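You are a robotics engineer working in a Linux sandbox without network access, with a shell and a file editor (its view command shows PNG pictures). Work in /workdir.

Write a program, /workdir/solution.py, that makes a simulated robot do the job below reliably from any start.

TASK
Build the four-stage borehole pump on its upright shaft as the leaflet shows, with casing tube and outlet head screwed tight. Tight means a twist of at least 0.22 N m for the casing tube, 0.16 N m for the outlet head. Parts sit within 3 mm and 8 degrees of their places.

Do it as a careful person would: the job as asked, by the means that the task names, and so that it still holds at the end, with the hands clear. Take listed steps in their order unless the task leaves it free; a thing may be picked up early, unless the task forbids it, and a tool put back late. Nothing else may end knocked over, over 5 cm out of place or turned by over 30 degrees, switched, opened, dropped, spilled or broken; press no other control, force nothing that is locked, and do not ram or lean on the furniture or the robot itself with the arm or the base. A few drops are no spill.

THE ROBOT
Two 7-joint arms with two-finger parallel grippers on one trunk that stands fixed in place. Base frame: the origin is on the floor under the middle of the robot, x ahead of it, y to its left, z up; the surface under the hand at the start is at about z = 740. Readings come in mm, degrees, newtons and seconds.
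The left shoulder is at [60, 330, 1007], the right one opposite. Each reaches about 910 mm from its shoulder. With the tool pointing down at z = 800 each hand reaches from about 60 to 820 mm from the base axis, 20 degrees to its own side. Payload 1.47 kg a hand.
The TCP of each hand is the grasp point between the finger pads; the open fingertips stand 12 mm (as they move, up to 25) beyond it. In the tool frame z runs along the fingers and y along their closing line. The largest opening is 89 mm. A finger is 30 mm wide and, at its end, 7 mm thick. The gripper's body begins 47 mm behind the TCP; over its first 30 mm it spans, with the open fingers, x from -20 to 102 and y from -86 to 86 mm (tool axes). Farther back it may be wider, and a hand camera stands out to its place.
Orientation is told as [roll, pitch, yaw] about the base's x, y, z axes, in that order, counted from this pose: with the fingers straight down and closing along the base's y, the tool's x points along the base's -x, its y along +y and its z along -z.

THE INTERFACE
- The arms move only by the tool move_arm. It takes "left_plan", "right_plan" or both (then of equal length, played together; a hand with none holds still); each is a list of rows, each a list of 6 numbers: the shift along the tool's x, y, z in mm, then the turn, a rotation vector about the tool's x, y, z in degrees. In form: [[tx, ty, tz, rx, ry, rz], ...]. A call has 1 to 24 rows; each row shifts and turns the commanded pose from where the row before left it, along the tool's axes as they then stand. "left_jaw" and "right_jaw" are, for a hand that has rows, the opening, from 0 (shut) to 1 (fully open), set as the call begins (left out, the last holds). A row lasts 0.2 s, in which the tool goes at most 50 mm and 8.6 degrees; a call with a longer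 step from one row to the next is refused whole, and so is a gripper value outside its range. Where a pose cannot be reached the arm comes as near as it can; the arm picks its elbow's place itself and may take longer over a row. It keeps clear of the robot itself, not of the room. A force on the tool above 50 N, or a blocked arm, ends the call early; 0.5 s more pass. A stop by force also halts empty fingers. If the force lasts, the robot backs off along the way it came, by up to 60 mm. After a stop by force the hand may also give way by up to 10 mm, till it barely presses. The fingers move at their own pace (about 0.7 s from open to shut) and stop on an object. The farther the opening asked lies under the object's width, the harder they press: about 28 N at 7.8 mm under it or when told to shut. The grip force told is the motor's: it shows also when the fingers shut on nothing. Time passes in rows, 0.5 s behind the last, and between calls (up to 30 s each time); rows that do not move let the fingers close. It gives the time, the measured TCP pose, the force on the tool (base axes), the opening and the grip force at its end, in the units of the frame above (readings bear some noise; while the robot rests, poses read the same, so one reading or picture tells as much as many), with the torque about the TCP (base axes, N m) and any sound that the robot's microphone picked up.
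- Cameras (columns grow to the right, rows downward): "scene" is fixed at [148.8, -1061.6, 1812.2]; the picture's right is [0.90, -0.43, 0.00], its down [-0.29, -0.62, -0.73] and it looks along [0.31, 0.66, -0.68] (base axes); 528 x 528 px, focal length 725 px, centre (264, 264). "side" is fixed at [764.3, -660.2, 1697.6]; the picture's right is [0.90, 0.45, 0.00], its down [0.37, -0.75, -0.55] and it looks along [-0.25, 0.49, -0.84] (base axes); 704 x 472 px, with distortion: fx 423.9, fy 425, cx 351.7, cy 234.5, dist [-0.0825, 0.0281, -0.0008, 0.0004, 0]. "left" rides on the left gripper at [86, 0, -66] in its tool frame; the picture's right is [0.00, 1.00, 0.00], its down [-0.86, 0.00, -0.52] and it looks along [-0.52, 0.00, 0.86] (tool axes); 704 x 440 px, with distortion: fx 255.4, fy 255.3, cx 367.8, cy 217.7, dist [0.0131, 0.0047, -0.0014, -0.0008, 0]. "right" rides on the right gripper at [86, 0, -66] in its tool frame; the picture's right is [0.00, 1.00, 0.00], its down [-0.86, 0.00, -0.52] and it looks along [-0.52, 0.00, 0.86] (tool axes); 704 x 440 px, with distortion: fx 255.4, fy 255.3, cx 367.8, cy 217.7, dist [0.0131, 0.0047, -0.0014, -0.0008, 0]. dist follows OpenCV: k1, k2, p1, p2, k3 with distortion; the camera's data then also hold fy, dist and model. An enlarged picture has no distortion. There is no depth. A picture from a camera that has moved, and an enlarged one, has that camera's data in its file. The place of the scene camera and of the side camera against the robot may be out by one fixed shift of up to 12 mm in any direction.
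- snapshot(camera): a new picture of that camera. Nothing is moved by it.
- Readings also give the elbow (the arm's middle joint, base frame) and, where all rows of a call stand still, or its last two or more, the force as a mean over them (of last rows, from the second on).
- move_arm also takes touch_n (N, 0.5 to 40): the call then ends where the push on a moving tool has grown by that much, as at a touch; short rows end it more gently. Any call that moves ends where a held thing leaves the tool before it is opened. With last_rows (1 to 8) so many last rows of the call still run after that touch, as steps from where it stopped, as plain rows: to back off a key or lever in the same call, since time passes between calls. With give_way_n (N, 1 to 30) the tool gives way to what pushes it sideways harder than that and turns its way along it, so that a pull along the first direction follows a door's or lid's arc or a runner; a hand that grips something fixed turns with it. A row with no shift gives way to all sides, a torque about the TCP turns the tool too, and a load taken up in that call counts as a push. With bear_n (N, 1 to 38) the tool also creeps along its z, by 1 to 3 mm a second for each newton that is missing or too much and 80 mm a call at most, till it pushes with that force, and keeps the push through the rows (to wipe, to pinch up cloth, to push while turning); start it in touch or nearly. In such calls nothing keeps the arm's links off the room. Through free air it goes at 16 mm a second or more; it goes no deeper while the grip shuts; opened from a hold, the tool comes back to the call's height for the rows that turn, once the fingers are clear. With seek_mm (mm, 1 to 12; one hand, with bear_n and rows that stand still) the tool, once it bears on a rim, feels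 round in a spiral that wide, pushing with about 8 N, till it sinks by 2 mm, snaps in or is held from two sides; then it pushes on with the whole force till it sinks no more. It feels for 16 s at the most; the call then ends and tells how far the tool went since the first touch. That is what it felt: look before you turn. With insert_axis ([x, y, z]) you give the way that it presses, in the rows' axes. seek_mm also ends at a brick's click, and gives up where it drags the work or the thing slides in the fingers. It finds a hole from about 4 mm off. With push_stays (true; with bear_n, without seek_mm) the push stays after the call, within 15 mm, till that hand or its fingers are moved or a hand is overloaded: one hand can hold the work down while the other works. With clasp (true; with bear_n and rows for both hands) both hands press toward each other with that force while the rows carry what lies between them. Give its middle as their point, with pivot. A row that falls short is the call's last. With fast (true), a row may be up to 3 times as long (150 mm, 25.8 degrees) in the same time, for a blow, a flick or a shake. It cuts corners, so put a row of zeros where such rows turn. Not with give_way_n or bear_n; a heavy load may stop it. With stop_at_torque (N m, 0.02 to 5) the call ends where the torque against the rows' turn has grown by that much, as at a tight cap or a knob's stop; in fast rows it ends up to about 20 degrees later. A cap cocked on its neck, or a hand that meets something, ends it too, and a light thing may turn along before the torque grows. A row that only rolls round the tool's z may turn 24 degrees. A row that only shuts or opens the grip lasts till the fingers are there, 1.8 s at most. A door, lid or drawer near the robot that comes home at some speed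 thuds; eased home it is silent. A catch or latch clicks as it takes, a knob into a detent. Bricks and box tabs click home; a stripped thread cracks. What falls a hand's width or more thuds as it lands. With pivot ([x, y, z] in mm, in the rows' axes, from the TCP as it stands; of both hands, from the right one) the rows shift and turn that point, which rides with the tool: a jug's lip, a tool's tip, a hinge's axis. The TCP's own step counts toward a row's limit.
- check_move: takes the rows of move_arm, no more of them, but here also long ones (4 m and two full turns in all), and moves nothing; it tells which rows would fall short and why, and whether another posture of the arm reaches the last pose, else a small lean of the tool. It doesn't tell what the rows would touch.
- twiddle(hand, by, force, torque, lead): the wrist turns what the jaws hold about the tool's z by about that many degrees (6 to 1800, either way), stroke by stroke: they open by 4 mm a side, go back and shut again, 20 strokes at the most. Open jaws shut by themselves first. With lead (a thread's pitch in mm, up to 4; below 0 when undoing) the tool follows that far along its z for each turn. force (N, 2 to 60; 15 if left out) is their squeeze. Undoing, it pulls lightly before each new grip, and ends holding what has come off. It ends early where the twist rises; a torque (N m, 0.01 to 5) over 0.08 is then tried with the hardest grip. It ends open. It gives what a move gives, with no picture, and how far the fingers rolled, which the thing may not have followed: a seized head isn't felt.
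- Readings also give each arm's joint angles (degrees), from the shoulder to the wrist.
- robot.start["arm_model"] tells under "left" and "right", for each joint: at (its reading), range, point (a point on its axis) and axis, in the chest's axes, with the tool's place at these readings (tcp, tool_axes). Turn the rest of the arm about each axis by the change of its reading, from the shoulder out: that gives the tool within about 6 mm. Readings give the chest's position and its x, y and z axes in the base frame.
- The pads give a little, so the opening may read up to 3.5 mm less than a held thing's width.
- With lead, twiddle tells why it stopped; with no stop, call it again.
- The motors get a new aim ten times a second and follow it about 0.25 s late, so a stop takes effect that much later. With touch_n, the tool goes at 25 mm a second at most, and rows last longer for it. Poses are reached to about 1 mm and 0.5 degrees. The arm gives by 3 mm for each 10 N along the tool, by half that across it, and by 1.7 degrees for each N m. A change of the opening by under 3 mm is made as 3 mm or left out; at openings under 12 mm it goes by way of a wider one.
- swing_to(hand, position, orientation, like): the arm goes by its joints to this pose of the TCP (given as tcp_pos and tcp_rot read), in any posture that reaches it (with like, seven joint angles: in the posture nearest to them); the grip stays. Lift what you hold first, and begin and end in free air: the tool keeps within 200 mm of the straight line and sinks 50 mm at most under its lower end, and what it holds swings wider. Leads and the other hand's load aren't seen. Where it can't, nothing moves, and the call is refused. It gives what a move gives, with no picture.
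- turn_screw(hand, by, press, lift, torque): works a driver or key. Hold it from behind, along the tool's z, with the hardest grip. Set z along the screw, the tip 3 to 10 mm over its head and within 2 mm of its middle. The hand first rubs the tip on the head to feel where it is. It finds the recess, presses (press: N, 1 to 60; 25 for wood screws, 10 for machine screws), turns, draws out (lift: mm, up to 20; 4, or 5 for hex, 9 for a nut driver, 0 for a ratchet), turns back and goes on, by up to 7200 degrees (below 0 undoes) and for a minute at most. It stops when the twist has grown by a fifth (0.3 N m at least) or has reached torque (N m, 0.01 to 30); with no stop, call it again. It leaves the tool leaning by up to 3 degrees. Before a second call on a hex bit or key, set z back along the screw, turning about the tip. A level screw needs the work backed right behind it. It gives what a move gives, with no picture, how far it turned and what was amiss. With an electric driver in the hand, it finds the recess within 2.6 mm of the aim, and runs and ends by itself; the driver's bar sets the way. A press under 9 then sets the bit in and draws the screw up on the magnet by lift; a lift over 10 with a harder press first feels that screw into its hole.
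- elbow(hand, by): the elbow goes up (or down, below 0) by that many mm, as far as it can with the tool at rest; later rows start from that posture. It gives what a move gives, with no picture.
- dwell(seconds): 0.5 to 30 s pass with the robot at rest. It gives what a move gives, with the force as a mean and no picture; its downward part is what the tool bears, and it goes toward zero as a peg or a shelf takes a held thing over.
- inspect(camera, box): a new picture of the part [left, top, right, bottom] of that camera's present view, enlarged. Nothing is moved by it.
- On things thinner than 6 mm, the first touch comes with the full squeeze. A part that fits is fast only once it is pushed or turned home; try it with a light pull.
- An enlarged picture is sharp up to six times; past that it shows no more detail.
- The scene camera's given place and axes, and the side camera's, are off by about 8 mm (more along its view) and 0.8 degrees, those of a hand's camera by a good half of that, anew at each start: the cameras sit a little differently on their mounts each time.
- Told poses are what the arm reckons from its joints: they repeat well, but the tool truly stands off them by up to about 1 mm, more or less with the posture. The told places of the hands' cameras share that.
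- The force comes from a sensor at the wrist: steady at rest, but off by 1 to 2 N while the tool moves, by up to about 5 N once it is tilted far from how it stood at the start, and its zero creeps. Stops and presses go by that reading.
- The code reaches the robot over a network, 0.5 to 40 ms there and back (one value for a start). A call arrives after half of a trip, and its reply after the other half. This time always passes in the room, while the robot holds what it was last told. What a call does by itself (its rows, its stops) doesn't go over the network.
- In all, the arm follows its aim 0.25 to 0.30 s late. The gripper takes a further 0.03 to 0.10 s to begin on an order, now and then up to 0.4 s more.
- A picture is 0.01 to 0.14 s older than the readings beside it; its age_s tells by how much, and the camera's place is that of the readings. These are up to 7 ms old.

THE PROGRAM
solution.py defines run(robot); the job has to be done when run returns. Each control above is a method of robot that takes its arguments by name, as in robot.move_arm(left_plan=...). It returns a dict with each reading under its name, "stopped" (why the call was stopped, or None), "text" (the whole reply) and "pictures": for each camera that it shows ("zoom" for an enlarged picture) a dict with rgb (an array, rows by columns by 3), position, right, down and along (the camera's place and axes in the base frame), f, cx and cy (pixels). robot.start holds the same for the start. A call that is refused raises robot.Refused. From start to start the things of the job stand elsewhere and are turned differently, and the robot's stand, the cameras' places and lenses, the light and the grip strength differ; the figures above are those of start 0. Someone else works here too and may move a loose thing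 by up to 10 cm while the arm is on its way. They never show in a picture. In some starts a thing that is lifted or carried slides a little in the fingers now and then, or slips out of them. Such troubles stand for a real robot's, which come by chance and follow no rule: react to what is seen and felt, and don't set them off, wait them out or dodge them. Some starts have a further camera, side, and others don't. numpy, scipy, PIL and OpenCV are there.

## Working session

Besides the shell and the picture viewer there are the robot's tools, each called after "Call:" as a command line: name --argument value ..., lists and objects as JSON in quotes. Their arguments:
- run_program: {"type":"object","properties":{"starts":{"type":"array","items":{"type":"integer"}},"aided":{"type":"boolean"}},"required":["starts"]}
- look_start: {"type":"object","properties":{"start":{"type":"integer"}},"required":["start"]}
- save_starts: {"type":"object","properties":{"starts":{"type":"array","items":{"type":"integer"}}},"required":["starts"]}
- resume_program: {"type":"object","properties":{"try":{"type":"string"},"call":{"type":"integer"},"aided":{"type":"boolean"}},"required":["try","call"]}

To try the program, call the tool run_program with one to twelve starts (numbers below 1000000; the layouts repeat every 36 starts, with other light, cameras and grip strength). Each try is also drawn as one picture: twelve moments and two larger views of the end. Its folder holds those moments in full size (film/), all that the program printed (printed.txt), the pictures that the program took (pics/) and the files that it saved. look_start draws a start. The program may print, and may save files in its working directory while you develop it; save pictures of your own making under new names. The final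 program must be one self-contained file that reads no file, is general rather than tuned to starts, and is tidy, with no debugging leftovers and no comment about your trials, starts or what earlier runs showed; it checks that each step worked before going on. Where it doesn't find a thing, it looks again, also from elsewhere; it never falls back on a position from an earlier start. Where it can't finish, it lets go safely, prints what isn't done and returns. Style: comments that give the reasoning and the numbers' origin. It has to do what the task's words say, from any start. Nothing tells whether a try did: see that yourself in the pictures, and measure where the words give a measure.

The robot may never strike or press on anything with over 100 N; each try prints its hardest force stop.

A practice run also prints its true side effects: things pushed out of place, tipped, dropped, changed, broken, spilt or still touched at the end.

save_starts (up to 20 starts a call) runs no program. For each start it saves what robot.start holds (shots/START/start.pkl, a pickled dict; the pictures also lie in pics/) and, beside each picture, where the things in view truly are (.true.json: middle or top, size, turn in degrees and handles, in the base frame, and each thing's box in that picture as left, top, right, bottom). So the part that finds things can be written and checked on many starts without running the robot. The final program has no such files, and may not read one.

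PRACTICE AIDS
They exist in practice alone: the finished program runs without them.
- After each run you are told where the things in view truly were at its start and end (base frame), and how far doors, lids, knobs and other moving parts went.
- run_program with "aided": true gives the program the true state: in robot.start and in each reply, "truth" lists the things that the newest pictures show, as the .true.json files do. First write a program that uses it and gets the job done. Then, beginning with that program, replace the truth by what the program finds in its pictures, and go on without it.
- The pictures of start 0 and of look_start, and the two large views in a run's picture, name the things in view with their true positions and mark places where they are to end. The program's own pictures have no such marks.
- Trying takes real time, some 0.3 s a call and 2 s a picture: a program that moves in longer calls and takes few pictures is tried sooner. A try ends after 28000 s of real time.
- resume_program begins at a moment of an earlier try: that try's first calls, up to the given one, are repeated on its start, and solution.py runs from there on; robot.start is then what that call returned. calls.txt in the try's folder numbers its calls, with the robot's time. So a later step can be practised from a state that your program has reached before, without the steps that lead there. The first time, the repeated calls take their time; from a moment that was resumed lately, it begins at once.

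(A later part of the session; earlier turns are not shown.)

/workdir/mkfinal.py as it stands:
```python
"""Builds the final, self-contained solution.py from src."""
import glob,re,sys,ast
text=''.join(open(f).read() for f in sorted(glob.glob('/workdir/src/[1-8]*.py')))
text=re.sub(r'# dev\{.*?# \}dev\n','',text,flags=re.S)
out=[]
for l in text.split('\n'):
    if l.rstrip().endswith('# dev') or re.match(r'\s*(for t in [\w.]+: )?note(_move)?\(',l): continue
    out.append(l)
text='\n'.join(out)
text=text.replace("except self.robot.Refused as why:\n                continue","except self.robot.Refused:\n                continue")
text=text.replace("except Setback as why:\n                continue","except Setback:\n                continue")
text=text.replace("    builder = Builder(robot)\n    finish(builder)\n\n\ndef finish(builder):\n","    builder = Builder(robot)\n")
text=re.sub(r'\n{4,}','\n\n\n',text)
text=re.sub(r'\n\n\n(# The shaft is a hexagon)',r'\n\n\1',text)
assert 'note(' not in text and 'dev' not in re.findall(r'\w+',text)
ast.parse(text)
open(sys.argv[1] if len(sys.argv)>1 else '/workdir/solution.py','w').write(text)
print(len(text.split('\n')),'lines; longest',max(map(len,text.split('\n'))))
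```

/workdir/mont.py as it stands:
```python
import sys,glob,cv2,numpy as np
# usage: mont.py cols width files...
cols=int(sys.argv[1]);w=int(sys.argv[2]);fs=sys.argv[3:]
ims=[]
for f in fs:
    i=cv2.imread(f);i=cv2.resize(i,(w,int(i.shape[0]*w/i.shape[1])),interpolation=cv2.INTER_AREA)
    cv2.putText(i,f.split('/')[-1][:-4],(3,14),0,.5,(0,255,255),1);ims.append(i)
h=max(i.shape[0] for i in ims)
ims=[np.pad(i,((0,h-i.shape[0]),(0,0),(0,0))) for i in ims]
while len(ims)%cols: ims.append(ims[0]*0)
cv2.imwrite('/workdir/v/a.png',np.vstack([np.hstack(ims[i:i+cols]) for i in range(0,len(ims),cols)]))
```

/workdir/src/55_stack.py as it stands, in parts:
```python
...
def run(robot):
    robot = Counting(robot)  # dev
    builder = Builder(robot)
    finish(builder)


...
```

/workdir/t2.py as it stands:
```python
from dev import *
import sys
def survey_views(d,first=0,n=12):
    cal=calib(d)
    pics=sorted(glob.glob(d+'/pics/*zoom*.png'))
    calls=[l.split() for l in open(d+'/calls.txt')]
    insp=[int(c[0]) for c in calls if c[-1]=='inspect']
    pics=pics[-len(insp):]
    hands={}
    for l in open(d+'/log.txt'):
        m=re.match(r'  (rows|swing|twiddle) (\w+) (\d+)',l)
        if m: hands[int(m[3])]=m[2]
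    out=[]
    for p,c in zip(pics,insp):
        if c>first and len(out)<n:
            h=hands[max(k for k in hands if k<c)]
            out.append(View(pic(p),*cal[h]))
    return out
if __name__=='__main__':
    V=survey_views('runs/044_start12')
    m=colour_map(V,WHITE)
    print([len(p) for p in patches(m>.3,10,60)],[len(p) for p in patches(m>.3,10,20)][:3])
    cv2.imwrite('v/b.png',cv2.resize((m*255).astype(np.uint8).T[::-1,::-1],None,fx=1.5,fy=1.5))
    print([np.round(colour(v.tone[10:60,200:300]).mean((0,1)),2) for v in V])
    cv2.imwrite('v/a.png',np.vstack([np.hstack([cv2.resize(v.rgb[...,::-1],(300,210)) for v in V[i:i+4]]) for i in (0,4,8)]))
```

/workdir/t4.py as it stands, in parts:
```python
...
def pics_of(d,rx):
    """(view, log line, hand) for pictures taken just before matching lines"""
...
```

```bash
cd /workdir; awk '/CHECKPOINT 17fi/,/CHECKPOINT 18fi/' runs/075_start109/log.txt | grep -v swing | cut -c1-200; cat t8.py | head -30; python t8.py runs/075_start109 "placed|held|axis" >/dev/null 2>&1; ls runs/075_start109/pics | grep png | tail -22 | tr '\n' ' '
```

```text
CHECKPOINT 17fi 459
TAKE poppet [621.81, 458.87, 740.0] [0.0, 0.0, 1.0] left heading 82.5 lean 44.0 28 1.65 slant [0.0, 0.0, 1.0]
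  rows left 460 755.6 2 {} tcp [555.3, 58.3, 999.7] err [-1.0, -0.29, -0.3] j [1, 19, 8, 103, -120, -43, 85] F [0.1, 1.1, 0.1] w 88.3  
  rows left 462 759.2 1 {} tcp [621.4, 450.8, 973.4] err [0.68, 0.2, 0.3] j [17, 17, -17, 104, -45, 63, 106] F [-0.2, 0.4, 0.6] w 88.3  
  picture left [621.81, 458.87, 748.5] 33.5
  located [0.67, -0.52, 0.0] 0.96 True
  picture left [622.47, 458.35, 748.5] 110
  rows left 465 760.6 3 {'left_jaw': 0.3153153153153153} tcp [620.8, 450.6, 855.3] err [-0.58, 0.51, 0.0] j [16, 28, -17, 108, -48, 51, 117] F [-0.9, -0.2, 0.5] w 27.6  
  rows left 466 764.1 2 {'touch_n': 6.0} tcp [621.2, 449.5, 780.1] err [-0.18, -0.59, -0.2] j [16, 37, -18, 108, -51, 45, 124] F [-0.5, 0.5, 0.2] w 27.6  
  picture left [622.47, 458.35, 748.5] 27.5
  located [-0.4, -0.49, 0.0] 0.86 True
  rows left 468 765.3 1 {'left_jaw': 0.0} tcp [621.2, 449.5, 780.1] err [-0.18, -0.59, -0.2] j [16, 37, -18, 108, -51, 45, 124] F [-0.3, 0.3, 0.5] w 12.1  
  shut 12.1
  rows left 469 767.0 5 {} tcp [621.6, 449.7, 973.4] err [0.22, -0.39, 0.47] j [18, 18, -17, 104, -44, 63, 106] F [-0.6, 0.1, -0.1] w 12.1  
  carry -70.0 1.7
  rows left 470 770.0 11 {} tcp [522.8, 31.4, 968.0] err [-0.41, -0.08, 0.1] j [38, 3, 4, 124, -60, 41, 98] F [-1.1, 0.7, -0.1] w 12.1  
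  picture left [531.09, 33.14, 936.41] 27.5
  held [-2.02, 1.48, 0.0] 0.74
  picture left [564.12, 40.55, 912.8] 35
  axis left [0.44, 2.42, 0.0] 30.0 0.62
  rows left 473 771.0 1 {} tcp [558.5, 40.6, 965.0] err [0.12, 0.93, 0.11] j [36, 7, 2, 120, -60, 38, 96] F [-1.6, 0.6, 0.0] w 12.1  
  rows left 474 772.8 2 {'touch_n': 6.0} tcp [558.7, 40.2, 947.8] err [0.32, 0.53, 25.82] j [36, 8, 2, 121, -63, 37, 98] F [-2.1, 0.7, 2.5] w 12.1 TOUCH 
  down True 3.7 [0.34, 0.44, 167.7]
  picture left [564.9, 43.41, 916.2] 27.5
  held [0.1, -0.4, 0.0] 0.81
  rows left 476 773.7 1 {} tcp [557.7, 39.9, 950.8] err [-0.56, -0.26, 0.0] j [36, 8, 2, 121, -63, 38, 98] F [-1.4, 1.1, -0.1] w 12.1  
  rows left 477 774.9 1 {'touch_n': 6.0} tcp [558.7, 39.6, 947.6] err [0.44, -0.56, 25.5] j [36, 8, 2, 121, -63, 37, 99] F [-1.2, 0.6, 0.2] w 12.1 TOUCH 
  down True 3.51 [0.5, -0.54, 167.51]
  picture left [565.06, 42.43, 916.01] 27.5
  held [-0.2, 0.1, 0.0] 0.79
  rows left 479 775.8 1 {} tcp [557.4, 40.6, 950.4] err [-0.99, 0.56, -0.2] j [36, 8, 2, 121, -63, 38, 98] F [-1.1, 0.6, 0.1] w 12.1  
  rows left 480 777.0 1 {'touch_n': 6.0} tcp [557.9, 39.9, 947.7] err [-0.49, -0.14, 25.4] j [36, 8, 2, 121, -63, 37, 99] F [-1.3, 0.6, 1.4] w 12.1 TOUCH 
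  down True 3.61 [-0.49, -0.14, 167.61]
  picture left [564.07, 42.83, 916.11] 27.5
  held [-0.05, -0.15, 0.0] 0.81
PUT poppet 164.0 3.61
  rows left 482 778.1 1 {'left_jaw': 0.22635135135135137} tcp [558.0, 40.3, 947.6] err [0.1, 0.4, -0.1] j [36, 8, 2, 121, -63, 37, 99] F [-1.2, 0.9, 0.2] w 20.1  
  rows left 483 779.0 1 {} tcp [557.8, 40.6, 975.7] err [-0.1, 0.7, -0.7] j [36, 6, 3, 120, -59, 39, 94] F [-1.0, 1.0, 0.2] w 20.1  
  rows left 484 780.4 1 {'left_jaw': 1.0} tcp [549.7, 38.6, 976.0] err [-0.39, 0.44, -0.4] j [36, 5, 3, 121, -59, 40, 94] F [-0.7, 0.8, 0.3] w 88.7  
  picture left [564.56, 42.97, 925.0] 29.5
  placed [-0.63, 0.3, 0.0] 0.97
CHECKPOINT 18fi 485
from t4 import *
import sys
P=pics_of(sys.argv[1],sys.argv[2])
for p in P: print(p[0],p[2])
subprocess.run(['python','mont.py','3','440']+[p[0] for p in P][:9])
511_zoom.png 515_zoom.png 516_zoom.png 519_zoom.png 522_zoom.png 525_zoom.png 530_zoom.png 533_zoom.png 534_zoom.png 536_zoom.png 547_zoom.png 548_zoom.png 551_zoom.png 555_zoom.png 556_zoom.png 562_zoom.png 575_zoom.png 576_zoom.png 579_zoom.png 583_zoom.png 584_zoom.png 590_zoom.png 
```

```bash
cd /workdir; python - <<'EOF'
from t4 import *
P=pics_of('runs/075_start109','placed|axis|rim')
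for p in P[-10:]: print(p[0],p[2])
subprocess.run(['python','mont.py','3','520']+[p[0] for p in P][-7:-1])
EOF
```

```text
runs/075_start109/pics/484_zoom.png placed [0.52, 0.33, 0.0] 0.83
runs/075_start109/pics/497_zoom.png axis left [-0.84, 1.33, 0.0] 30.0 0.63
runs/075_start109/pics/503_zoom.png placed [0.63, 0.11, 0.0] 0.83
runs/075_start109/pics/516_zoom.png axis left [0.44, 2.42, 0.0] 30.0 0.62
runs/075_start109/pics/530_zoom.png placed [-0.63, 0.3, 0.0] 0.97
runs/075_start109/pics/555_zoom.png rim [0.49, -0.25, 0.0] 0.78
runs/075_start109/pics/556_zoom.png axis right [1.09, 0.69, 0.0] 30.0 0.72
runs/075_start109/pics/562_zoom.png placed [-0.59, -2.0, 0.0] 0.95
runs/075_start109/pics/584_zoom.png axis right [0.25, -1.58, 0.0] 30.0 0.67
runs/075_start109/pics/590_zoom.png placed [-0.07, -0.04, -0.89] 0.77
```

View /workdir/v/a.png

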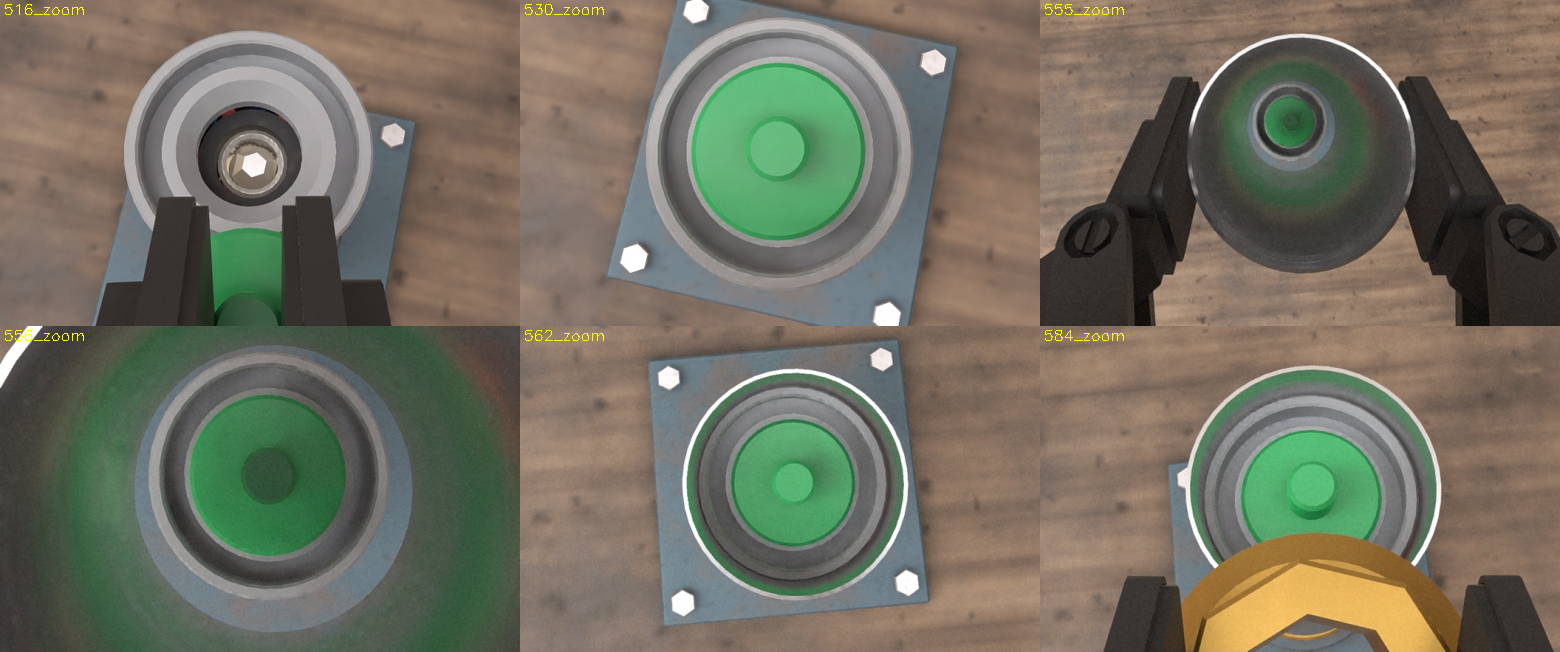

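```bash
cd /workdir; python mkfinal.py; cp solution.py final_v8.py; rm -rf src_v8; cp -r src src_v8; grep -n "note(\|checkpoint\|# dev\|open(" solution.py; diff final_v7.py solution.py
```

```text
1839 lines; longest 120
932,933c932,933
<         """The worst cost met on straight lines from that posture through the stops, and that of the
<         last posture. Each stop is a pair of TCPs and tool axes, with a row for each way to be judged."""
---
>         """Costs of the worst posture and the tightest gap on straight lines from that posture through the
>         stops, and of the end. Each stop is a pair of TCPs and tool axes, with a row for each way to be judged."""
936c936
<         worst = np.zeros(len(joints))
---
>         worst = np.zeros((2, len(joints)))
943,944c943,944
<                 cost = posture_cost(joints) + shortage(gaps) + OUT_OF_REACH * ~reached
<                 worst = np.maximum(worst, cost)
---
>                 costs = posture_cost(joints) + OUT_OF_REACH * ~reached, shortage(gaps)
>                 worst = np.maximum(worst, costs)
946c946
<         return worst + cost
---
>         return np.sum(worst + costs, 0)
1032c1032,1033
<         if error < 0.6:
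---
>         # The arm's own errors leave up to about 1 mm; the more they do, the more pictures have to even them out.
>         if error < 0.1 * len(pictures):
1152a1154,1155
>         if any(hand.wood is None for hand in self.hands):
>             raise Setback("the cameras cannot be calibrated")
1496c1499
< MOST_UNDONE = 8         # parts taken off again, in all
---
> MOST_UNDONE = 12        # parts taken off again, in all
1816a1820,1823
>         if kind in TIGHT:
>             # Having been let go, it may have caught the start of its thread; a little turn back frees it.
>             back = turn(16 * UP)
>             hand.line(bench.axis + back @ (hand.aim[0] - bench.axis) + 2 * UP, back @ hand.aim[1])
1819a1827,1828
>             bench.stack.append((kind, height))
>             self.unwanted += 1
```

Call:
run_program --starts '[125,128,129,133,134,135,136,137,138,139,140,141]'

```text
start 125: the program ran to its end; ended at 880 s after 483 calls; force stops 0; side effects: none; picture: runs/076_start125/film.png
truly, at the start (base frame, mm): strainer ring middle [690.0, 18.0, 753.0], turned -179.0 degrees; thrust spacer middle [639.0, -111.0, 746.0], turned -20.0 degrees; stage cup middle [505.0, 234.0, 748.0], turned 128.0 degrees; stage impeller middle [329.0, -116.0, 750.0], turned 162.0 degrees; stage diffuser middle [695.0, -243.0, 746.0], turned 140.0 degrees; stage cup middle [378.0, 54.0, 748.0], turned 133.0 degrees; stage impeller middle [731.0, 226.0, 750.0], turned -160.0 degrees; stage diffuser middle [835.0, -186.0, 746.0], turned 169.0 degrees; stage cup middle [409.0, 184.0, 748.0], turned -103.0 degrees; stage impeller middle [463.0, -241.0, 750.0], turned 103.0 degrees; stage diffuser middle [783.0, -357.0, 746.0], turned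 108.0 degrees; stage cup middle [413.0, 366.0, 748.0], turned -158.0 degrees; stage impeller middle [714.0, -55.0, 750.0], turned 167.0 degrees; stage diffuser middle [718.0, -144.0, 746.0], turned -150.0 degrees; bearing sleeve middle [553.0, 354.0, 745.0], turned 150.0 degrees; bearing spider middle [701.0, 388.0, 749.0], turned 97.0 degrees
truly, at the end (base frame, mm): strainer ring middle [565.0, 40.0, 775.0], turned 179.0 degrees; thrust spacer middle [566.0, 39.0, 794.0], turned -10.0 degrees; stage cup middle [565.0, 40.0, 805.0], turned 111.0 degrees; stage impeller middle [565.0, 40.0, 877.0], turned -150.0 degrees; stage diffuser middle [565.0, 40.0, 881.0], turned -180.0 degrees; stage cup middle [565.0, 40.0, 849.0], turned 124.0 degrees; stage impeller middle [565.0, 40.0, 855.0], turned 150.0 degrees; stage diffuser middle [565.0, 40.0, 816.0], turned -151.0 degrees; stage cup middle [565.0, 40.0, 827.0], turned -115.0 degrees; stage impeller middle [565.0, 40.0, 833.0], turned 90.0 degrees; stage diffuser middle [565.0, 41.0, 860.0], turned 149.0 degrees; stage cup middle [564.0, 40.0, 871.0], turned -153.0 degrees; stage impeller middle [565.0, 40.0, 811.0], turned 150.0 degrees; stage diffuser middle [565.0, 40.0, 838.0], turned -130.0 degrees; bearing sleeve middle [565.0, 40.0, 893.0], turned 103.0 degrees; bearing spider middle [565.0, 40.0, 894.0], turned 47.0 degrees
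fit the strainer ring: it is not where it was
fit the outlet head: it slipped out of the fingers
The pump is built; casing tube and outlet head are tight.

start 128: the program ran to its end; ended at 848 s after 455 calls; force stops 0; side effects: none; picture: runs/076_start128/film.png
truly, at the start (base frame, mm): strainer ring middle [413.0, 58.0, 753.0], turned 99.0 degrees; thrust spacer middle [407.0, -10.0, 746.0], turned 52.0 degrees; stage cup middle [681.0, 58.0, 748.0], turned 27.0 degrees; stage impeller middle [324.0, -336.0, 750.0], turned 148.0 degrees; stage diffuser middle [549.0, -317.0, 746.0], turned 25.0 degrees; stage cup middle [668.0, -163.0, 748.0], turned 22.0 degrees; stage impeller middle [748.0, -238.0, 750.0], turned 152.0 degrees; stage diffuser middle [414.0, -211.0, 746.0], turned -54.0 degrees; stage cup middle [516.0, 131.0, 748.0], turned -73.0 degrees; stage impeller middle [414.0, -111.0, 750.0], turned 173.0 degrees; stage diffuser middle [691.0, -516.0, 746.0], turned 11.0 degrees; stage cup middle [601.0, 111.0, 748.0], turned 179.0 degrees; stage impeller middle [506.0, -405.0, 750.0], turned -21.0 degrees; stage diffuser middle [674.0, -336.0, 746.0], turned 33.0 degrees; bearing sleeve middle [420.0, 117.0, 745.0], turned 19.0 degrees; bearing spider middle [657.0, -23.0, 749.0], turned -89.0 degrees
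truly, at the end (base frame, mm): strainer ring middle [564.0, -109.0, 775.0], turned 79.0 degrees; thrust spacer middle [565.0, -110.0, 794.0], turned 42.0 degrees; stage cup middle [565.0, -110.0, 805.0], turned 7.0 degrees; stage impeller middle [565.0, -110.0, 833.0], turned -150.0 degrees; stage diffuser middle [565.0, -110.0, 816.0], turned 55.0 degrees; stage cup middle [565.0, -110.0, 871.0], turned 21.0 degrees; stage impeller middle [565.0, -110.0, 811.0], turned -150.0 degrees; stage diffuser middle [566.0, -110.0, 860.0], turned -24.0 degrees; stage cup middle [565.0, -110.0, 849.0], turned -94.0 degrees; stage impeller middle [565.0, -110.0, 855.0], turned -150.0 degrees; stage diffuser middle [566.0, -110.0, 838.0], turned 51.0 degrees; stage cup middle [565.0, -110.0, 827.0], turned 170.0 degrees; stage impeller middle [565.0, -110.0, 877.0], turned 29.0 degrees; stage diffuser middle [565.0, -110.0, 882.0], turned 43.0 degrees; bearing sleeve middle [565.0, -110.0, 893.0], turned -9.0 degrees; bearing spider middle [565.0, -110.0, 894.0], turned -89.0 degrees
fit the stage impeller: it is not where it was
The pump is built; casing tube and outlet head are tight.

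start 129: the program ran to its end; ended at 981 s after 527 calls; force stops 0; side effects: none; picture: runs/076_start129/film.png
truly, at the start (base frame, mm): strainer ring middle [717.0, 35.0, 753.0], turned -29.0 degrees; thrust spacer middle [635.0, 51.0, 746.0], turned 56.0 degrees; stage cup middle [562.0, -22.0, 748.0], turned 158.0 degrees; stage impeller middle [538.0, -209.0, 750.0], turned 5.0 degrees; stage diffuser middle [611.0, -197.0, 746.0], turned -106.0 degrees; stage cup middle [636.0, 246.0, 748.0], turned 144.0 degrees; stage impeller middle [619.0, -325.0, 750.0], turned -18.0 degrees; stage diffuser middle [749.0, -109.0, 746.0], turned 145.0 degrees; stage cup middle [449.0, -28.0, 748.0], turned -101.0 degrees; stage impeller middle [813.0, -357.0, 750.0], turned 42.0 degrees; stage diffuser middle [295.0, -281.0, 746.0], turned 94.0 degrees; stage cup middle [301.0, 119.0, 748.0], turned -30.0 degrees; stage impeller middle [403.0, -183.0, 750.0], turned 104.0 degrees; stage diffuser middle [522.0, -353.0, 746.0], turned 117.0 degrees; bearing sleeve middle [639.0, -89.0, 745.0], turned 141.0 degrees; bearing spider middle [498.0, 91.0, 749.0], turned 67.0 degrees
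truly, at the end (base frame, mm): strainer ring middle [565.0, -110.0, 775.0], turned -56.0 degrees; thrust spacer middle [565.0, -111.0, 794.0], turned 36.0 degrees; stage cup middle [565.0, -110.0, 827.0], turned 159.0 degrees; stage impeller middle [565.0, -110.0, 833.0], turned 30.0 degrees; stage diffuser middle [565.0, -110.0, 882.0], turned -116.0 degrees; stage cup middle [565.0, -110.0, 805.0], turned 145.0 degrees; stage impeller middle [565.0, -110.0, 877.0], turned -30.0 degrees; stage diffuser middle [566.0, -110.0, 816.0], turned 155.0 degrees; stage cup middle [566.0, -110.0, 849.0], turned -101.0 degrees; stage impeller middle [565.0, -110.0, 811.0], turned 30.0 degrees; stage diffuser middle [565.0, -110.0, 838.0], turned 122.0 degrees; stage cup middle [566.0, -110.0, 871.0], turned -70.0 degrees; stage impeller middle [565.0, -110.0, 855.0], turned 90.0 degrees; stage diffuser middle [566.0, -110.0, 860.0], turned 117.0 degrees; bearing sleeve middle [565.0, -110.0, 893.0], turned 148.0 degrees; bearing spider middle [565.0, -110.0, 894.0], turned 67.0 degrees
fit the strainer ring: it is not where it was
The pump is built; casing tube and outlet head are tight.

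start 133: the program ran to its end; ended at 790 s after 413 calls; force stops 0; side effects: none; picture: runs/076_start133/film.png
truly, at the start (base frame, mm): strainer ring middle [662.0, 340.0, 753.0], turned 30.0 degrees; thrust spacer middle [690.0, 203.0, 746.0], turned 178.0 degrees; stage cup middle [537.0, 108.0, 748.0], turned -36.0 degrees; stage impeller middle [807.0, 180.0, 750.0], turned -28.0 degrees; stage diffuser middle [489.0, -240.0, 746.0], turned 95.0 degrees; stage cup middle [782.0, 293.0, 748.0], turned -81.0 degrees; stage impeller middle [747.0, -169.0, 750.0], turned 11.0 degrees; stage diffuser middle [488.0, -72.0, 746.0], turned -80.0 degrees; stage cup middle [569.0, 315.0, 748.0], turned 60.0 degrees; stage impeller middle [708.0, -349.0, 750.0], turned 152.0 degrees; stage diffuser middle [753.0, -26.0, 746.0], turned 70.0 degrees; stage cup middle [530.0, 212.0, 748.0], turned -155.0 degrees; stage impeller middle [630.0, -76.0, 750.0], turned 58.0 degrees; stage diffuser middle [836.0, -274.0, 746.0], turned 114.0 degrees; bearing sleeve middle [750.0, 497.0, 745.0], turned 24.0 degrees; bearing spider middle [860.0, 97.0, 749.0], turned 70.0 degrees
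truly, at the end (base frame, mm): strainer ring middle [665.0, 89.0, 775.0], turned 10.0 degrees; thrust spacer middle [665.0, 91.0, 794.0], turned 158.0 degrees; stage cup middle [665.0, 90.0, 871.0], turned -37.0 degrees; stage impeller middle [665.0, 90.0, 811.0], turned -29.0 degrees; stage diffuser middle [665.0, 90.0, 838.0], turned 134.0 degrees; stage cup middle [665.0, 89.0, 805.0], turned -89.0 degrees; stage impeller middle [665.0, 90.0, 833.0], turned 31.0 degrees; stage diffuser middle [665.0, 90.0, 860.0], turned -59.0 degrees; stage cup middle [665.0, 90.0, 849.0], turned 60.0 degrees; stage impeller middle [665.0, 90.0, 877.0], turned 151.0 degrees; stage diffuser middle [665.0, 89.0, 816.0], turned 91.0 degrees; stage cup middle [665.0, 89.0, 827.0], turned -175.0 degrees; stage impeller middle [665.0, 90.0, 855.0], turned 90.0 degrees; stage diffuser middle [665.0, 90.0, 881.0], turned 154.0 degrees; bearing sleeve middle [665.0, 90.0, 893.0], turned -3.0 degrees; bearing spider middle [665.0, 90.0, 894.0], turned 52.0 degrees
The pump is built; casing tube and outlet head are tight.

start 134: the program ran to its end; ended at 1364 s after 626 calls; force stops 0; side effects: none; picture: runs/076_start134/film.png
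truly, at the start (base frame, mm): strainer ring middle [782.0, 370.0, 753.0], turned 150.0 degrees; thrust spacer middle [486.0, 203.0, 746.0], turned 124.0 degrees; stage cup middle [496.0, 136.0, 748.0], turned -88.0 degrees; stage impeller middle [525.0, -186.0, 750.0], turned -54.0 degrees; stage diffuser middle [758.0, -89.0, 746.0], turned -146.0 degrees; stage cup middle [679.0, 271.0, 748.0], turned -88.0 degrees; stage impeller middle [333.0, -98.0, 750.0], turned 152.0 degrees; stage diffuser middle [466.0, -13.0, 746.0], turned -86.0 degrees; stage cup middle [711.0, 188.0, 748.0], turned 34.0 degrees; stage impeller middle [432.0, -255.0, 750.0], turned 139.0 degrees; stage diffuser middle [687.0, 10.0, 746.0], turned 37.0 degrees; stage cup middle [762.0, 97.0, 748.0], turned -176.0 degrees; stage impeller middle [698.0, -435.0, 750.0], turned 124.0 degrees; stage diffuser middle [808.0, -255.0, 746.0], turned 115.0 degrees; bearing sleeve middle [525.0, -84.0, 745.0], turned 114.0 degrees; bearing spider middle [592.0, 113.0, 749.0], turned -79.0 degrees
truly, at the end (base frame, mm): strainer ring middle [565.0, -10.0, 775.0], turned 126.0 degrees; thrust spacer middle [565.0, -10.0, 794.0], turned 104.0 degrees; stage cup middle [565.0, -9.0, 849.0], turned -96.0 degrees; stage impeller middle [565.0, -10.0, 833.0], turned -31.0 degrees; stage diffuser middle [565.0, -10.0, 838.0], turned -126.0 degrees; stage cup middle [565.0, -10.0, 871.0], turned -106.0 degrees; stage impeller middle [565.0, -10.0, 877.0], turned 150.0 degrees; stage diffuser middle [565.0, -10.0, 882.0], turned -76.0 degrees; stage cup middle [565.0, -9.0, 827.0], turned 14.0 degrees; stage impeller middle [565.0, -10.0, 811.0], turned 150.0 degrees; stage diffuser middle [565.0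, -9.0, 860.0], turned 39.0 degrees; stage cup middle [565.0, -10.0, 805.0], turned 166.0 degrees; stage impeller middle [565.0, -10.0, 855.0], turned -149.0 degrees; stage diffuser middle [565.0, -10.0, 816.0], turned 155.0 degrees; bearing sleeve middle [565.0, -10.0, 893.0], turned 114.0 degrees; bearing spider middle [565.0, -10.0, 894.0], turned -79.0 degrees
fit the strainer ring: it slipped out of the fingers
fit the casing tube: it slipped out of the fingers
The head finds no thread, so the tube is upside down
fit the outlet head: it slipped out of the fingers
The pump is built; casing tube and outlet head are tight.

start 135: the program ran to its end; ended at 802 s after 420 calls; force stops 0; side effects: none; picture: runs/076_start135/film.png
truly, at the start (base frame, mm): strainer ring middle [495.0, 23.0, 753.0], turned 150.0 degrees; thrust spacer middle [817.0, 55.0, 746.0], turned 61.0 degrees; stage cup middle [699.0, 299.0, 748.0], turned -24.0 degrees; stage impeller middle [562.0, -445.0, 750.0], turned 82.0 degrees; stage diffuser middle [478.0, -154.0, 746.0], turned -79.0 degrees; stage cup middle [663.0, 123.0, 748.0], turned 121.0 degrees; stage impeller middle [573.0, -257.0, 750.0], turned 47.0 degrees; stage diffuser middle [579.0, -148.0, 746.0], turned 44.0 degrees; stage cup middle [526.0, 130.0, 748.0], turned -19.0 degrees; stage impeller middle [853.0, -357.0, 750.0], turned 109.0 degrees; stage diffuser middle [697.0, -174.0, 746.0], turned 32.0 degrees; stage cup middle [768.0, 206.0, 748.0], turned 56.0 degrees; stage impeller middle [762.0, -253.0, 750.0], turned -4.0 degrees; stage diffuser middle [709.0, -33.0, 746.0], turned -131.0 degrees; bearing sleeve middle [655.0, -235.0, 745.0], turned -7.0 degrees; bearing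 spider middle [751.0, 71.0, 749.0], turned 19.0 degrees
truly, at the end (base frame, mm): strainer ring middle [615.0, -59.0, 775.0], turned 141.0 degrees; thrust spacer middle [615.0, -61.0, 794.0], turned 60.0 degrees; stage cup middle [615.0, -60.0, 871.0], turned -74.0 degrees; stage impeller middle [615.0, -60.0, 877.0], turned 90.0 degrees; stage diffuser middle [615.0, -59.0, 838.0], turned -58.0 degrees; stage cup middle [615.0, -60.0, 805.0], turned 101.0 degrees; stage impeller middle [615.0, -60.0, 855.0], turned 30.0 degrees; stage diffuser middle [615.0, -60.0, 860.0], turned 46.0 degrees; stage cup middle [615.0, -60.0, 849.0], turned -39.0 degrees; stage impeller middle [615.0, -60.0, 811.0], turned 150.0 degrees; stage diffuser middle [616.0, -60.0, 816.0], turned 32.0 degrees; stage cup middle [615.0, -60.0, 827.0], turned 36.0 degrees; stage impeller middle [615.0, -60.0, 833.0], turned 30.0 degrees; stage diffuser middle [614.0, -60.0, 882.0], turned -132.0 degrees; bearing sleeve middle [615.0, -60.0, 893.0], turned 20.0 degrees; bearing spider middle [614.0, -61.0, 894.0], turned 8.0 degrees
The pump is built; casing tube and outlet head are tight.

start 136: the program ran to its end; ended at 887 s after 450 calls; force stops 0; side effects: none; picture: runs/076_start136/film.png
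truly, at the start (base frame, mm): strainer ring middle [311.0, 144.0, 753.0], turned 73.0 degrees; thrust spacer middle [784.0, -22.0, 746.0], turned 83.0 degrees; stage cup middle [682.0, 147.0, 748.0], turned 83.0 degrees; stage impeller middle [358.0, -51.0, 750.0], turned 19.0 degrees; stage diffuser middle [620.0, -399.0, 746.0], turned 27.0 degrees; stage cup middle [580.0, -157.0, 748.0], turned 64.0 degrees; stage impeller middle [674.0, 47.0, 750.0], turned -127.0 degrees; stage diffuser middle [473.0, -151.0, 746.0], turned 106.0 degrees; stage cup middle [509.0, 198.0, 748.0], turned 179.0 degrees; stage impeller middle [731.0, -354.0, 750.0], turned 17.0 degrees; stage diffuser middle [713.0, -250.0, 746.0], turned 73.0 degrees; stage cup middle [556.0, 58.0, 748.0], turned -126.0 degrees; stage impeller middle [399.0, -248.0, 750.0], turned 0.0 degrees; stage diffuser middle [483.0, -433.0, 746.0], turned -36.0 degrees; bearing sleeve middle [431.0, -6.0, 745.0], turned -95.0 degrees; bearing spider middle [772.0, 114.0, 749.0], turned -44.0 degrees
truly, at the end (base frame, mm): strainer ring middle [566.0, -60.0, 775.0], turned 43.0 degrees; thrust spacer middle [566.0, -60.0, 794.0], turned 53.0 degrees; stage cup middle [565.0, -60.0, 805.0], turned 63.0 degrees; stage impeller middle [565.0, -60.0, 877.0], turned 30.0 degrees; stage diffuser middle [566.0, -60.0, 860.0], turned 67.0 degrees; stage cup middle [566.0, -60.0, 871.0], turned 65.0 degrees; stage impeller middle [565.0, -60.0, 811.0], turned -150.0 degrees; stage diffuser middle [565.0, -60.0, 816.0], turned 116.0 degrees; stage cup middle [565.0, -60.0, 827.0], turned 159.0 degrees; stage impeller middle [565.0, -60.0, 833.0], turned 30.0 degrees; stage diffuser middle [565.0, -60.0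, 838.0], turned 73.0 degrees; stage cup middle [565.0, -60.0, 849.0], turned -126.0 degrees; stage impeller middle [565.0, -60.0, 855.0], turned 30.0 degrees; stage diffuser middle [566.0, -60.0, 881.0], turned 45.0 degrees; bearing sleeve middle [566.0, -60.0, 893.0], turned -93.0 degrees; bearing spider middle [565.0, -60.0, 894.0], turned -74.0 degrees
The pump is built; casing tube and outlet head are tight.

start 137: the program ran to its end; ended at 1553 s after 676 calls; force stops 0; side effects: none; picture: runs/076_start137/film.png
truly, at the start (base frame, mm): strainer ring middle [617.0, 251.0, 753.0], turned 104.0 degrees; thrust spacer middle [492.0, -191.0, 746.0], turned 30.0 degrees; stage cup middle [586.0, 123.0, 748.0], turned -29.0 degrees; stage impeller middle [701.0, -410.0, 750.0], turned -91.0 degrees; stage diffuser middle [560.0, -267.0, 746.0], turned -127.0 degrees; stage cup middle [771.0, 6.0, 748.0], turned -23.0 degrees; stage impeller middle [491.0, -68.0, 750.0], turned 170.0 degrees; stage diffuser middle [828.0, -94.0, 746.0], turned 25.0 degrees; stage cup middle [351.0, 182.0, 748.0], turned -72.0 degrees; stage impeller middle [476.0, -337.0, 750.0], turned 86.0 degrees; stage diffuser middle [600.0, -121.0, 746.0], turned -52.0 degrees; stage cup middle [720.0, 266.0, 748.0], turned -141.0 degrees; stage impeller middle [738.0, -195.0, 750.0], turned 9.0 degrees; stage diffuser middle [699.0, -100.0, 746.0], turned -60.0 degrees; bearing sleeve middle [519.0, 203.0, 745.0], turned -58.0 degrees; bearing spider middle [700.0, 156.0, 749.0], turned 112.0 degrees
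truly, at the end (base frame, mm): strainer ring middle [616.0, -10.0, 775.0], turned 104.0 degrees; thrust spacer middle [616.0, -10.0, 794.0], turned 41.0 degrees; stage cup middle [614.0, -10.0, 827.0], turned -37.0 degrees; stage impeller middle [615.0, -10.0, 855.0], turned -29.0 degrees; stage diffuser middle [615.0, -11.0, 816.0], turned -96.0 degrees; stage cup middle [615.0, -10.0, 805.0], turned -49.0 degrees; stage impeller middle [615.0, -10.0, 877.0], turned -150.0 degrees; stage diffuser middle [615.0, -11.0, 838.0], turned 55.0 degrees; stage cup middle [615.0, -10.0, 871.0], turned -116.0 degrees; stage impeller middle [615.0, -10.0, 811.0], turned 91.0 degrees; stage diffuser middle [615.0, -10.0, 860.0], turned -50.0 degrees; stage cup middle [615.0, -11.0, 849.0], turned -160.0 degrees; stage impeller middle [615.0, -10.0, 833.0], turned 32.0 degrees; stage diffuser middle [614.0, -11.0, 882.0], turned -54.0 degrees; bearing sleeve middle [615.0, -10.0, 893.0], turned -60.0 degrees; bearing spider middle [615.0, -10.0, 894.0], turned 108.0 degrees
fit the stage cup: it is not where it was
The head finds no thread, so the tube is upside down
fit the outlet head: it slipped out of the fingers
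The pump is built; casing tube and outlet head are tight.

start 138: the program ran to its end; ended at 865 s after 457 calls; force stops 0; side effects: none; picture: runs/076_start138/film.png
truly, at the start (base frame, mm): strainer ring middle [366.0, 66.0, 753.0], turned 137.0 degrees; thrust spacer middle [575.0, 231.0, 746.0], turned 32.0 degrees; stage cup middle [680.0, 139.0, 748.0], turned -68.0 degrees; stage impeller middle [511.0, 239.0, 750.0], turned -65.0 degrees; stage diffuser middle [739.0, -256.0, 746.0], turned 58.0 degrees; stage cup middle [687.0, -16.0, 748.0], turned 51.0 degrees; stage impeller middle [482.0, 12.0, 750.0], turned 59.0 degrees; stage diffuser middle [386.0, -87.0, 746.0], turned 101.0 degrees; stage cup middle [670.0, 447.0, 748.0], turned -24.0 degrees; stage impeller middle [746.0, -119.0, 750.0], turned 74.0 degrees; stage diffuser middle [549.0, -186.0, 746.0], turned -176.0 degrees; stage cup middle [671.0, 254.0, 748.0], turned -28.0 degrees; stage impeller middle [671.0, -395.0, 750.0], turned -69.0 degrees; stage diffuser middle [566.0, -331.0, 746.0], turned 12.0 degrees; bearing sleeve middle [591.0, 145.0, 745.0], turned 148.0 degrees; bearing spider middle [772.0, 134.0, 749.0], turned -83.0 degrees
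truly, at the end (base frame, mm): strainer ring middle [565.0, 41.0, 775.0], turned 126.0 degrees; thrust spacer middle [566.0, 40.0, 794.0], turned 12.0 degrees; stage cup middle [565.0, 40.0, 805.0], turned -55.0 degrees; stage impeller middle [565.0, 40.0, 811.0], turned -90.0 degrees; stage diffuser middle [566.0, 40.0, 816.0], turned 88.0 degrees; stage cup middle [565.0, 40.0, 827.0], turned 52.0 degrees; stage impeller middle [565.0, 40.0, 877.0], turned 30.0 degrees; stage diffuser middle [565.0, 39.0, 860.0], turned 120.0 degrees; stage cup middle [565.0, 40.0, 849.0], turned -65.0 degrees; stage impeller middle [565.0, 40.0, 833.0], turned 91.0 degrees; stage diffuser middle [565.0, 40.0, 838.0], turned -156.0 degrees; stage cup middle [566.0, 39.0, 871.0], turned -49.0 degrees; stage impeller middle [565.0, 40.0, 855.0], turned -30.0 degrees; stage diffuser middle [565.0, 40.0, 882.0], turned 21.0 degrees; bearing sleeve middle [565.0, 40.0, 893.0], turned 143.0 degrees; bearing spider middle [566.0, 40.0, 894.0], turned -93.0 degrees
fit the stage cup: it is not where it was
The pump is built; casing tube and outlet head are tight.

start 139: the program ran to its end; ended at 868 s after 445 calls; force stops 0; side effects: none; picture: runs/076_start139/film.png
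truly, at the start (base frame, mm): strainer ring middle [588.0, 426.0, 753.0], turned -167.0 degrees; thrust spacer middle [734.0, -90.0, 746.0], turned -91.0 degrees; stage cup middle [748.0, 193.0, 748.0], turned 35.0 degrees; stage impeller middle [835.0, -230.0, 750.0], turned 145.0 degrees; stage diffuser middle [592.0, -247.0, 746.0], turned -103.0 degrees; stage cup middle [483.0, 131.0, 748.0], turned 156.0 degrees; stage impeller middle [439.0, -78.0, 750.0], turned 21.0 degrees; stage diffuser middle [403.0, -201.0, 746.0], turned -93.0 degrees; stage cup middle [654.0, 246.0, 748.0], turned 79.0 degrees; stage impeller middle [490.0, -217.0, 750.0], turned 179.0 degrees; stage diffuser middle [761.0, -143.0, 746.0], turned -84.0 degrees; stage cup middle [678.0, 453.0, 748.0], turned -60.0 degrees; stage impeller middle [654.0, -147.0, 750.0], turned -76.0 degrees; stage diffuser middle [691.0, -256.0, 746.0], turned -80.0 degrees; bearing sleeve middle [502.0, -108.0, 745.0], turned 166.0 degrees; bearing spider middle [686.0, -22.0, 749.0], turned -62.0 degrees
truly, at the end (base frame, mm): strainer ring middle [565.0, 39.0, 775.0], turned 163.0 degrees; thrust spacer middle [565.0, 41.0, 794.0], turned -71.0 degrees; stage cup middle [565.0, 40.0, 805.0], turned 35.0 degrees; stage impeller middle [565.0, 40.0, 811.0], turned -150.0 degrees; stage diffuser middle [566.0, 40.0, 816.0], turned -73.0 degrees; stage cup middle [565.0, 40.0, 871.0], turned 157.0 degrees; stage impeller middle [565.0, 40.0, 877.0], turned 30.0 degrees; stage diffuser middle [565.0, 40.0, 882.0], turned -53.0 degrees; stage cup middle [565.0, 40.0, 827.0], turned 49.0 degrees; stage impeller middle [565.0, 40.0, 833.0], turned -151.0 degrees; stage diffuser middle [565.0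, 40.0, 838.0], turned -64.0 degrees; stage cup middle [566.0, 40.0, 849.0], turned -100.0 degrees; stage impeller middle [565.0, 40.0, 855.0], turned -30.0 degrees; stage diffuser middle [566.0, 40.0, 860.0], turned -50.0 degrees; bearing sleeve middle [565.0, 40.0, 893.0], turned 168.0 degrees; bearing spider middle [565.0, 40.0, 894.0], turned -52.0 degrees
The pump is built; casing tube and outlet head are tight.

start 140: the program ran to its end; ended at 1280 s after 517 calls; force stops 0; side effects: none; picture: runs/076_start140/film.png
truly, at the start (base frame, mm): strainer ring middle [703.0, 126.0, 753.0], turned -77.0 degrees; thrust spacer middle [532.0, -202.0, 746.0], turned -49.0 degrees; stage cup middle [438.0, 108.0, 748.0], turned -171.0 degrees; stage impeller middle [432.0, -115.0, 750.0], turned -123.0 degrees; stage diffuser middle [373.0, -291.0, 746.0], turned 28.0 degrees; stage cup middle [603.0, 235.0, 748.0], turned -102.0 degrees; stage impeller middle [571.0, -126.0, 750.0], turned -84.0 degrees; stage diffuser middle [685.0, -358.0, 746.0], turned 26.0 degrees; stage cup middle [547.0, 95.0, 748.0], turned 90.0 degrees; stage impeller middle [596.0, -227.0, 750.0], turned 142.0 degrees; stage diffuser middle [705.0, -79.0, 746.0], turned -43.0 degrees; stage cup middle [746.0, 220.0, 748.0], turned 102.0 degrees; stage impeller middle [570.0, -333.0, 750.0], turned 151.0 degrees; stage diffuser middle [711.0, 31.0, 746.0], turned 136.0 degrees; bearing sleeve middle [435.0, 298.0, 745.0], turned 28.0 degrees; bearing spider middle [716.0, 367.0, 749.0], turned 52.0 degrees
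truly, at the end (base frame, mm): strainer ring middle [565.0, -10.0, 775.0], turned -97.0 degrees; thrust spacer middle [565.0, -10.0, 794.0], turned -29.0 degrees; stage cup middle [565.0, -10.0, 871.0], turned 173.0 degrees; stage impeller middle [565.0, -10.0, 855.0], turned -89.0 degrees; stage diffuser middle [565.0, -10.0, 860.0], turned 61.0 degrees; stage cup middle [565.0, -10.0, 805.0], turned -132.0 degrees; stage impeller middle [565.0, -10.0, 833.0], turned -29.0 degrees; stage diffuser middle [565.0, -10.0, 881.0], turned 59.0 degrees; stage cup middle [565.0, -10.0, 849.0], turned 121.0 degrees; stage impeller middle [565.0, -10.0, 811.0], turned 150.0 degrees; stage diffuser middle [565.0, -10.0, 816.0], turned -53.0 degrees; stage cup middle [565.0, -10.0, 827.0], turned 73.0 degrees; stage impeller middle [565.0, -10.0, 877.0], turned -150.0 degrees; stage diffuser middle [565.0, -10.0, 838.0], turned 146.0 degrees; bearing sleeve middle [565.0, -10.0, 893.0], turned -2.0 degrees; bearing spider middle [565.0, -10.0, 894.0], turned 26.0 degrees
The head finds no thread, so the tube is upside down
The pump is built; casing tube and outlet head are tight.

start 141: the program ran to its end; ended at 800 s after 422 calls; force stops 0; side effects: none; picture: runs/076_start141/film.png
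truly, at the start (base frame, mm): strainer ring middle [758.0, 217.0, 753.0], turned -105.0 degrees; thrust spacer middle [619.0, 14.0, 746.0], turned -67.0 degrees; stage cup middle [703.0, 125.0, 748.0], turned -48.0 degrees; stage impeller middle [573.0, -114.0, 750.0], turned -55.0 degrees; stage diffuser middle [691.0, -321.0, 746.0], turned 146.0 degrees; stage cup middle [758.0, 321.0, 748.0], turned 164.0 degrees; stage impeller middle [658.0, -50.0, 750.0], turned 101.0 degrees; stage diffuser middle [834.0, -175.0, 746.0], turned -43.0 degrees; stage cup middle [518.0, 178.0, 748.0], turned 54.0 degrees; stage impeller middle [457.0, -245.0, 750.0], turned 34.0 degrees; stage diffuser middle [445.0, -2.0, 746.0], turned 31.0 degrees; stage cup middle [416.0, 133.0, 748.0], turned 4.0 degrees; stage impeller middle [655.0, 215.0, 750.0], turned -67.0 degrees; stage diffuser middle [763.0, 28.0, 746.0], turned -40.0 degrees; bearing sleeve middle [409.0, 320.0, 745.0], turned 19.0 degrees; bearing spider middle [551.0, 270.0, 749.0], turned 7.0 degrees
truly, at the end (base frame, mm): strainer ring middle [566.0, 90.0, 775.0], turned -135.0 degrees; thrust spacer middle [565.0, 90.0, 794.0], turned -57.0 degrees; stage cup middle [565.0, 90.0, 805.0], turned -28.0 degrees; stage impeller middle [565.0, 90.0, 877.0], turned -30.0 degrees; stage diffuser middle [565.0, 91.0, 881.0], turned -134.0 degrees; stage cup middle [565.0, 90.0, 827.0], turned 132.0 degrees; stage impeller middle [565.0, 90.0, 833.0], turned 149.0 degrees; stage diffuser middle [565.0, 90.0, 838.0], turned -4.0 degrees; stage cup middle [565.0, 90.0, 849.0], turned 63.0 degrees; stage impeller middle [565.0, 90.0, 855.0], turned 30.0 degrees; stage diffuser middle [565.0, 91.0, 860.0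], turned 40.0 degrees; stage cup middle [565.0, 91.0, 871.0], turned 4.0 degrees; stage impeller middle [565.0, 90.0, 811.0], turned -90.0 degrees; stage diffuser middle [565.0, 90.0, 816.0], turned -20.0 degrees; bearing sleeve middle [565.0, 90.0, 893.0], turned 1.0 degrees; bearing spider middle [565.0, 91.0, 894.0], turned -3.0 degrees
The pump is built; casing tube and outlet head are tight.
```

```bash
cd /workdir; ls; ls runs | tail -30; cmp solution.py final_v8.py && echo same; wc solution.py
```

```text
__pycache__
axis.pkl
before.py
cal0.py
cal012.pkl
dev.py
dr.py
e1.py
e10.py
e11.py
e12.py
e13.py
e2.py
e3.py
e4.py
e5.py
e6.py
e7.py
e8.py
e9.py
ed.py
exp_tube.py
final_v5.py
final_v6.py
final_v7.py
final_v8.py
lg.sh
lib0.py
log.txt
m2.py
map0.pkl
map11.pkl
map13.pkl
map2.pkl
map3.pkl
map5.pkl
map6.pkl
map9.pkl
meas.py
mkdev.sh
mkfinal.py
mont.py
pics
pk.py
runs
shots
sm.sh
solution.py
src
src_v0
src_v1
src_v2
src_v3
src_v4
src_v5
src_v6
src_v7
src_v8
start0
t1.py
t10.py
t11.py
t12.py
t13.py
t14.py
t15.py
t16.py
t17.py
t18.py
t19.py
t2.py
t20.py
t3.py
t4.py
t5.py
t6.py
t7.py
t8.py
t9.py
tl.sh
tr.py
v
070_start94
071_start81
071_start94
072_start94
073_start94
074_start94
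075_start109
075_start112
075_start115
075_start116
075_start118
075_start119
075_start121
075_start122
075_start124
075_start126
075_start127
075_start130
076_start125
076_start128
076_start129
076_start133
076_start134
076_start135
076_start136
076_start137
076_start138
076_start139
076_start140
076_start141
same
 1838 12758 97227 solution.py
```

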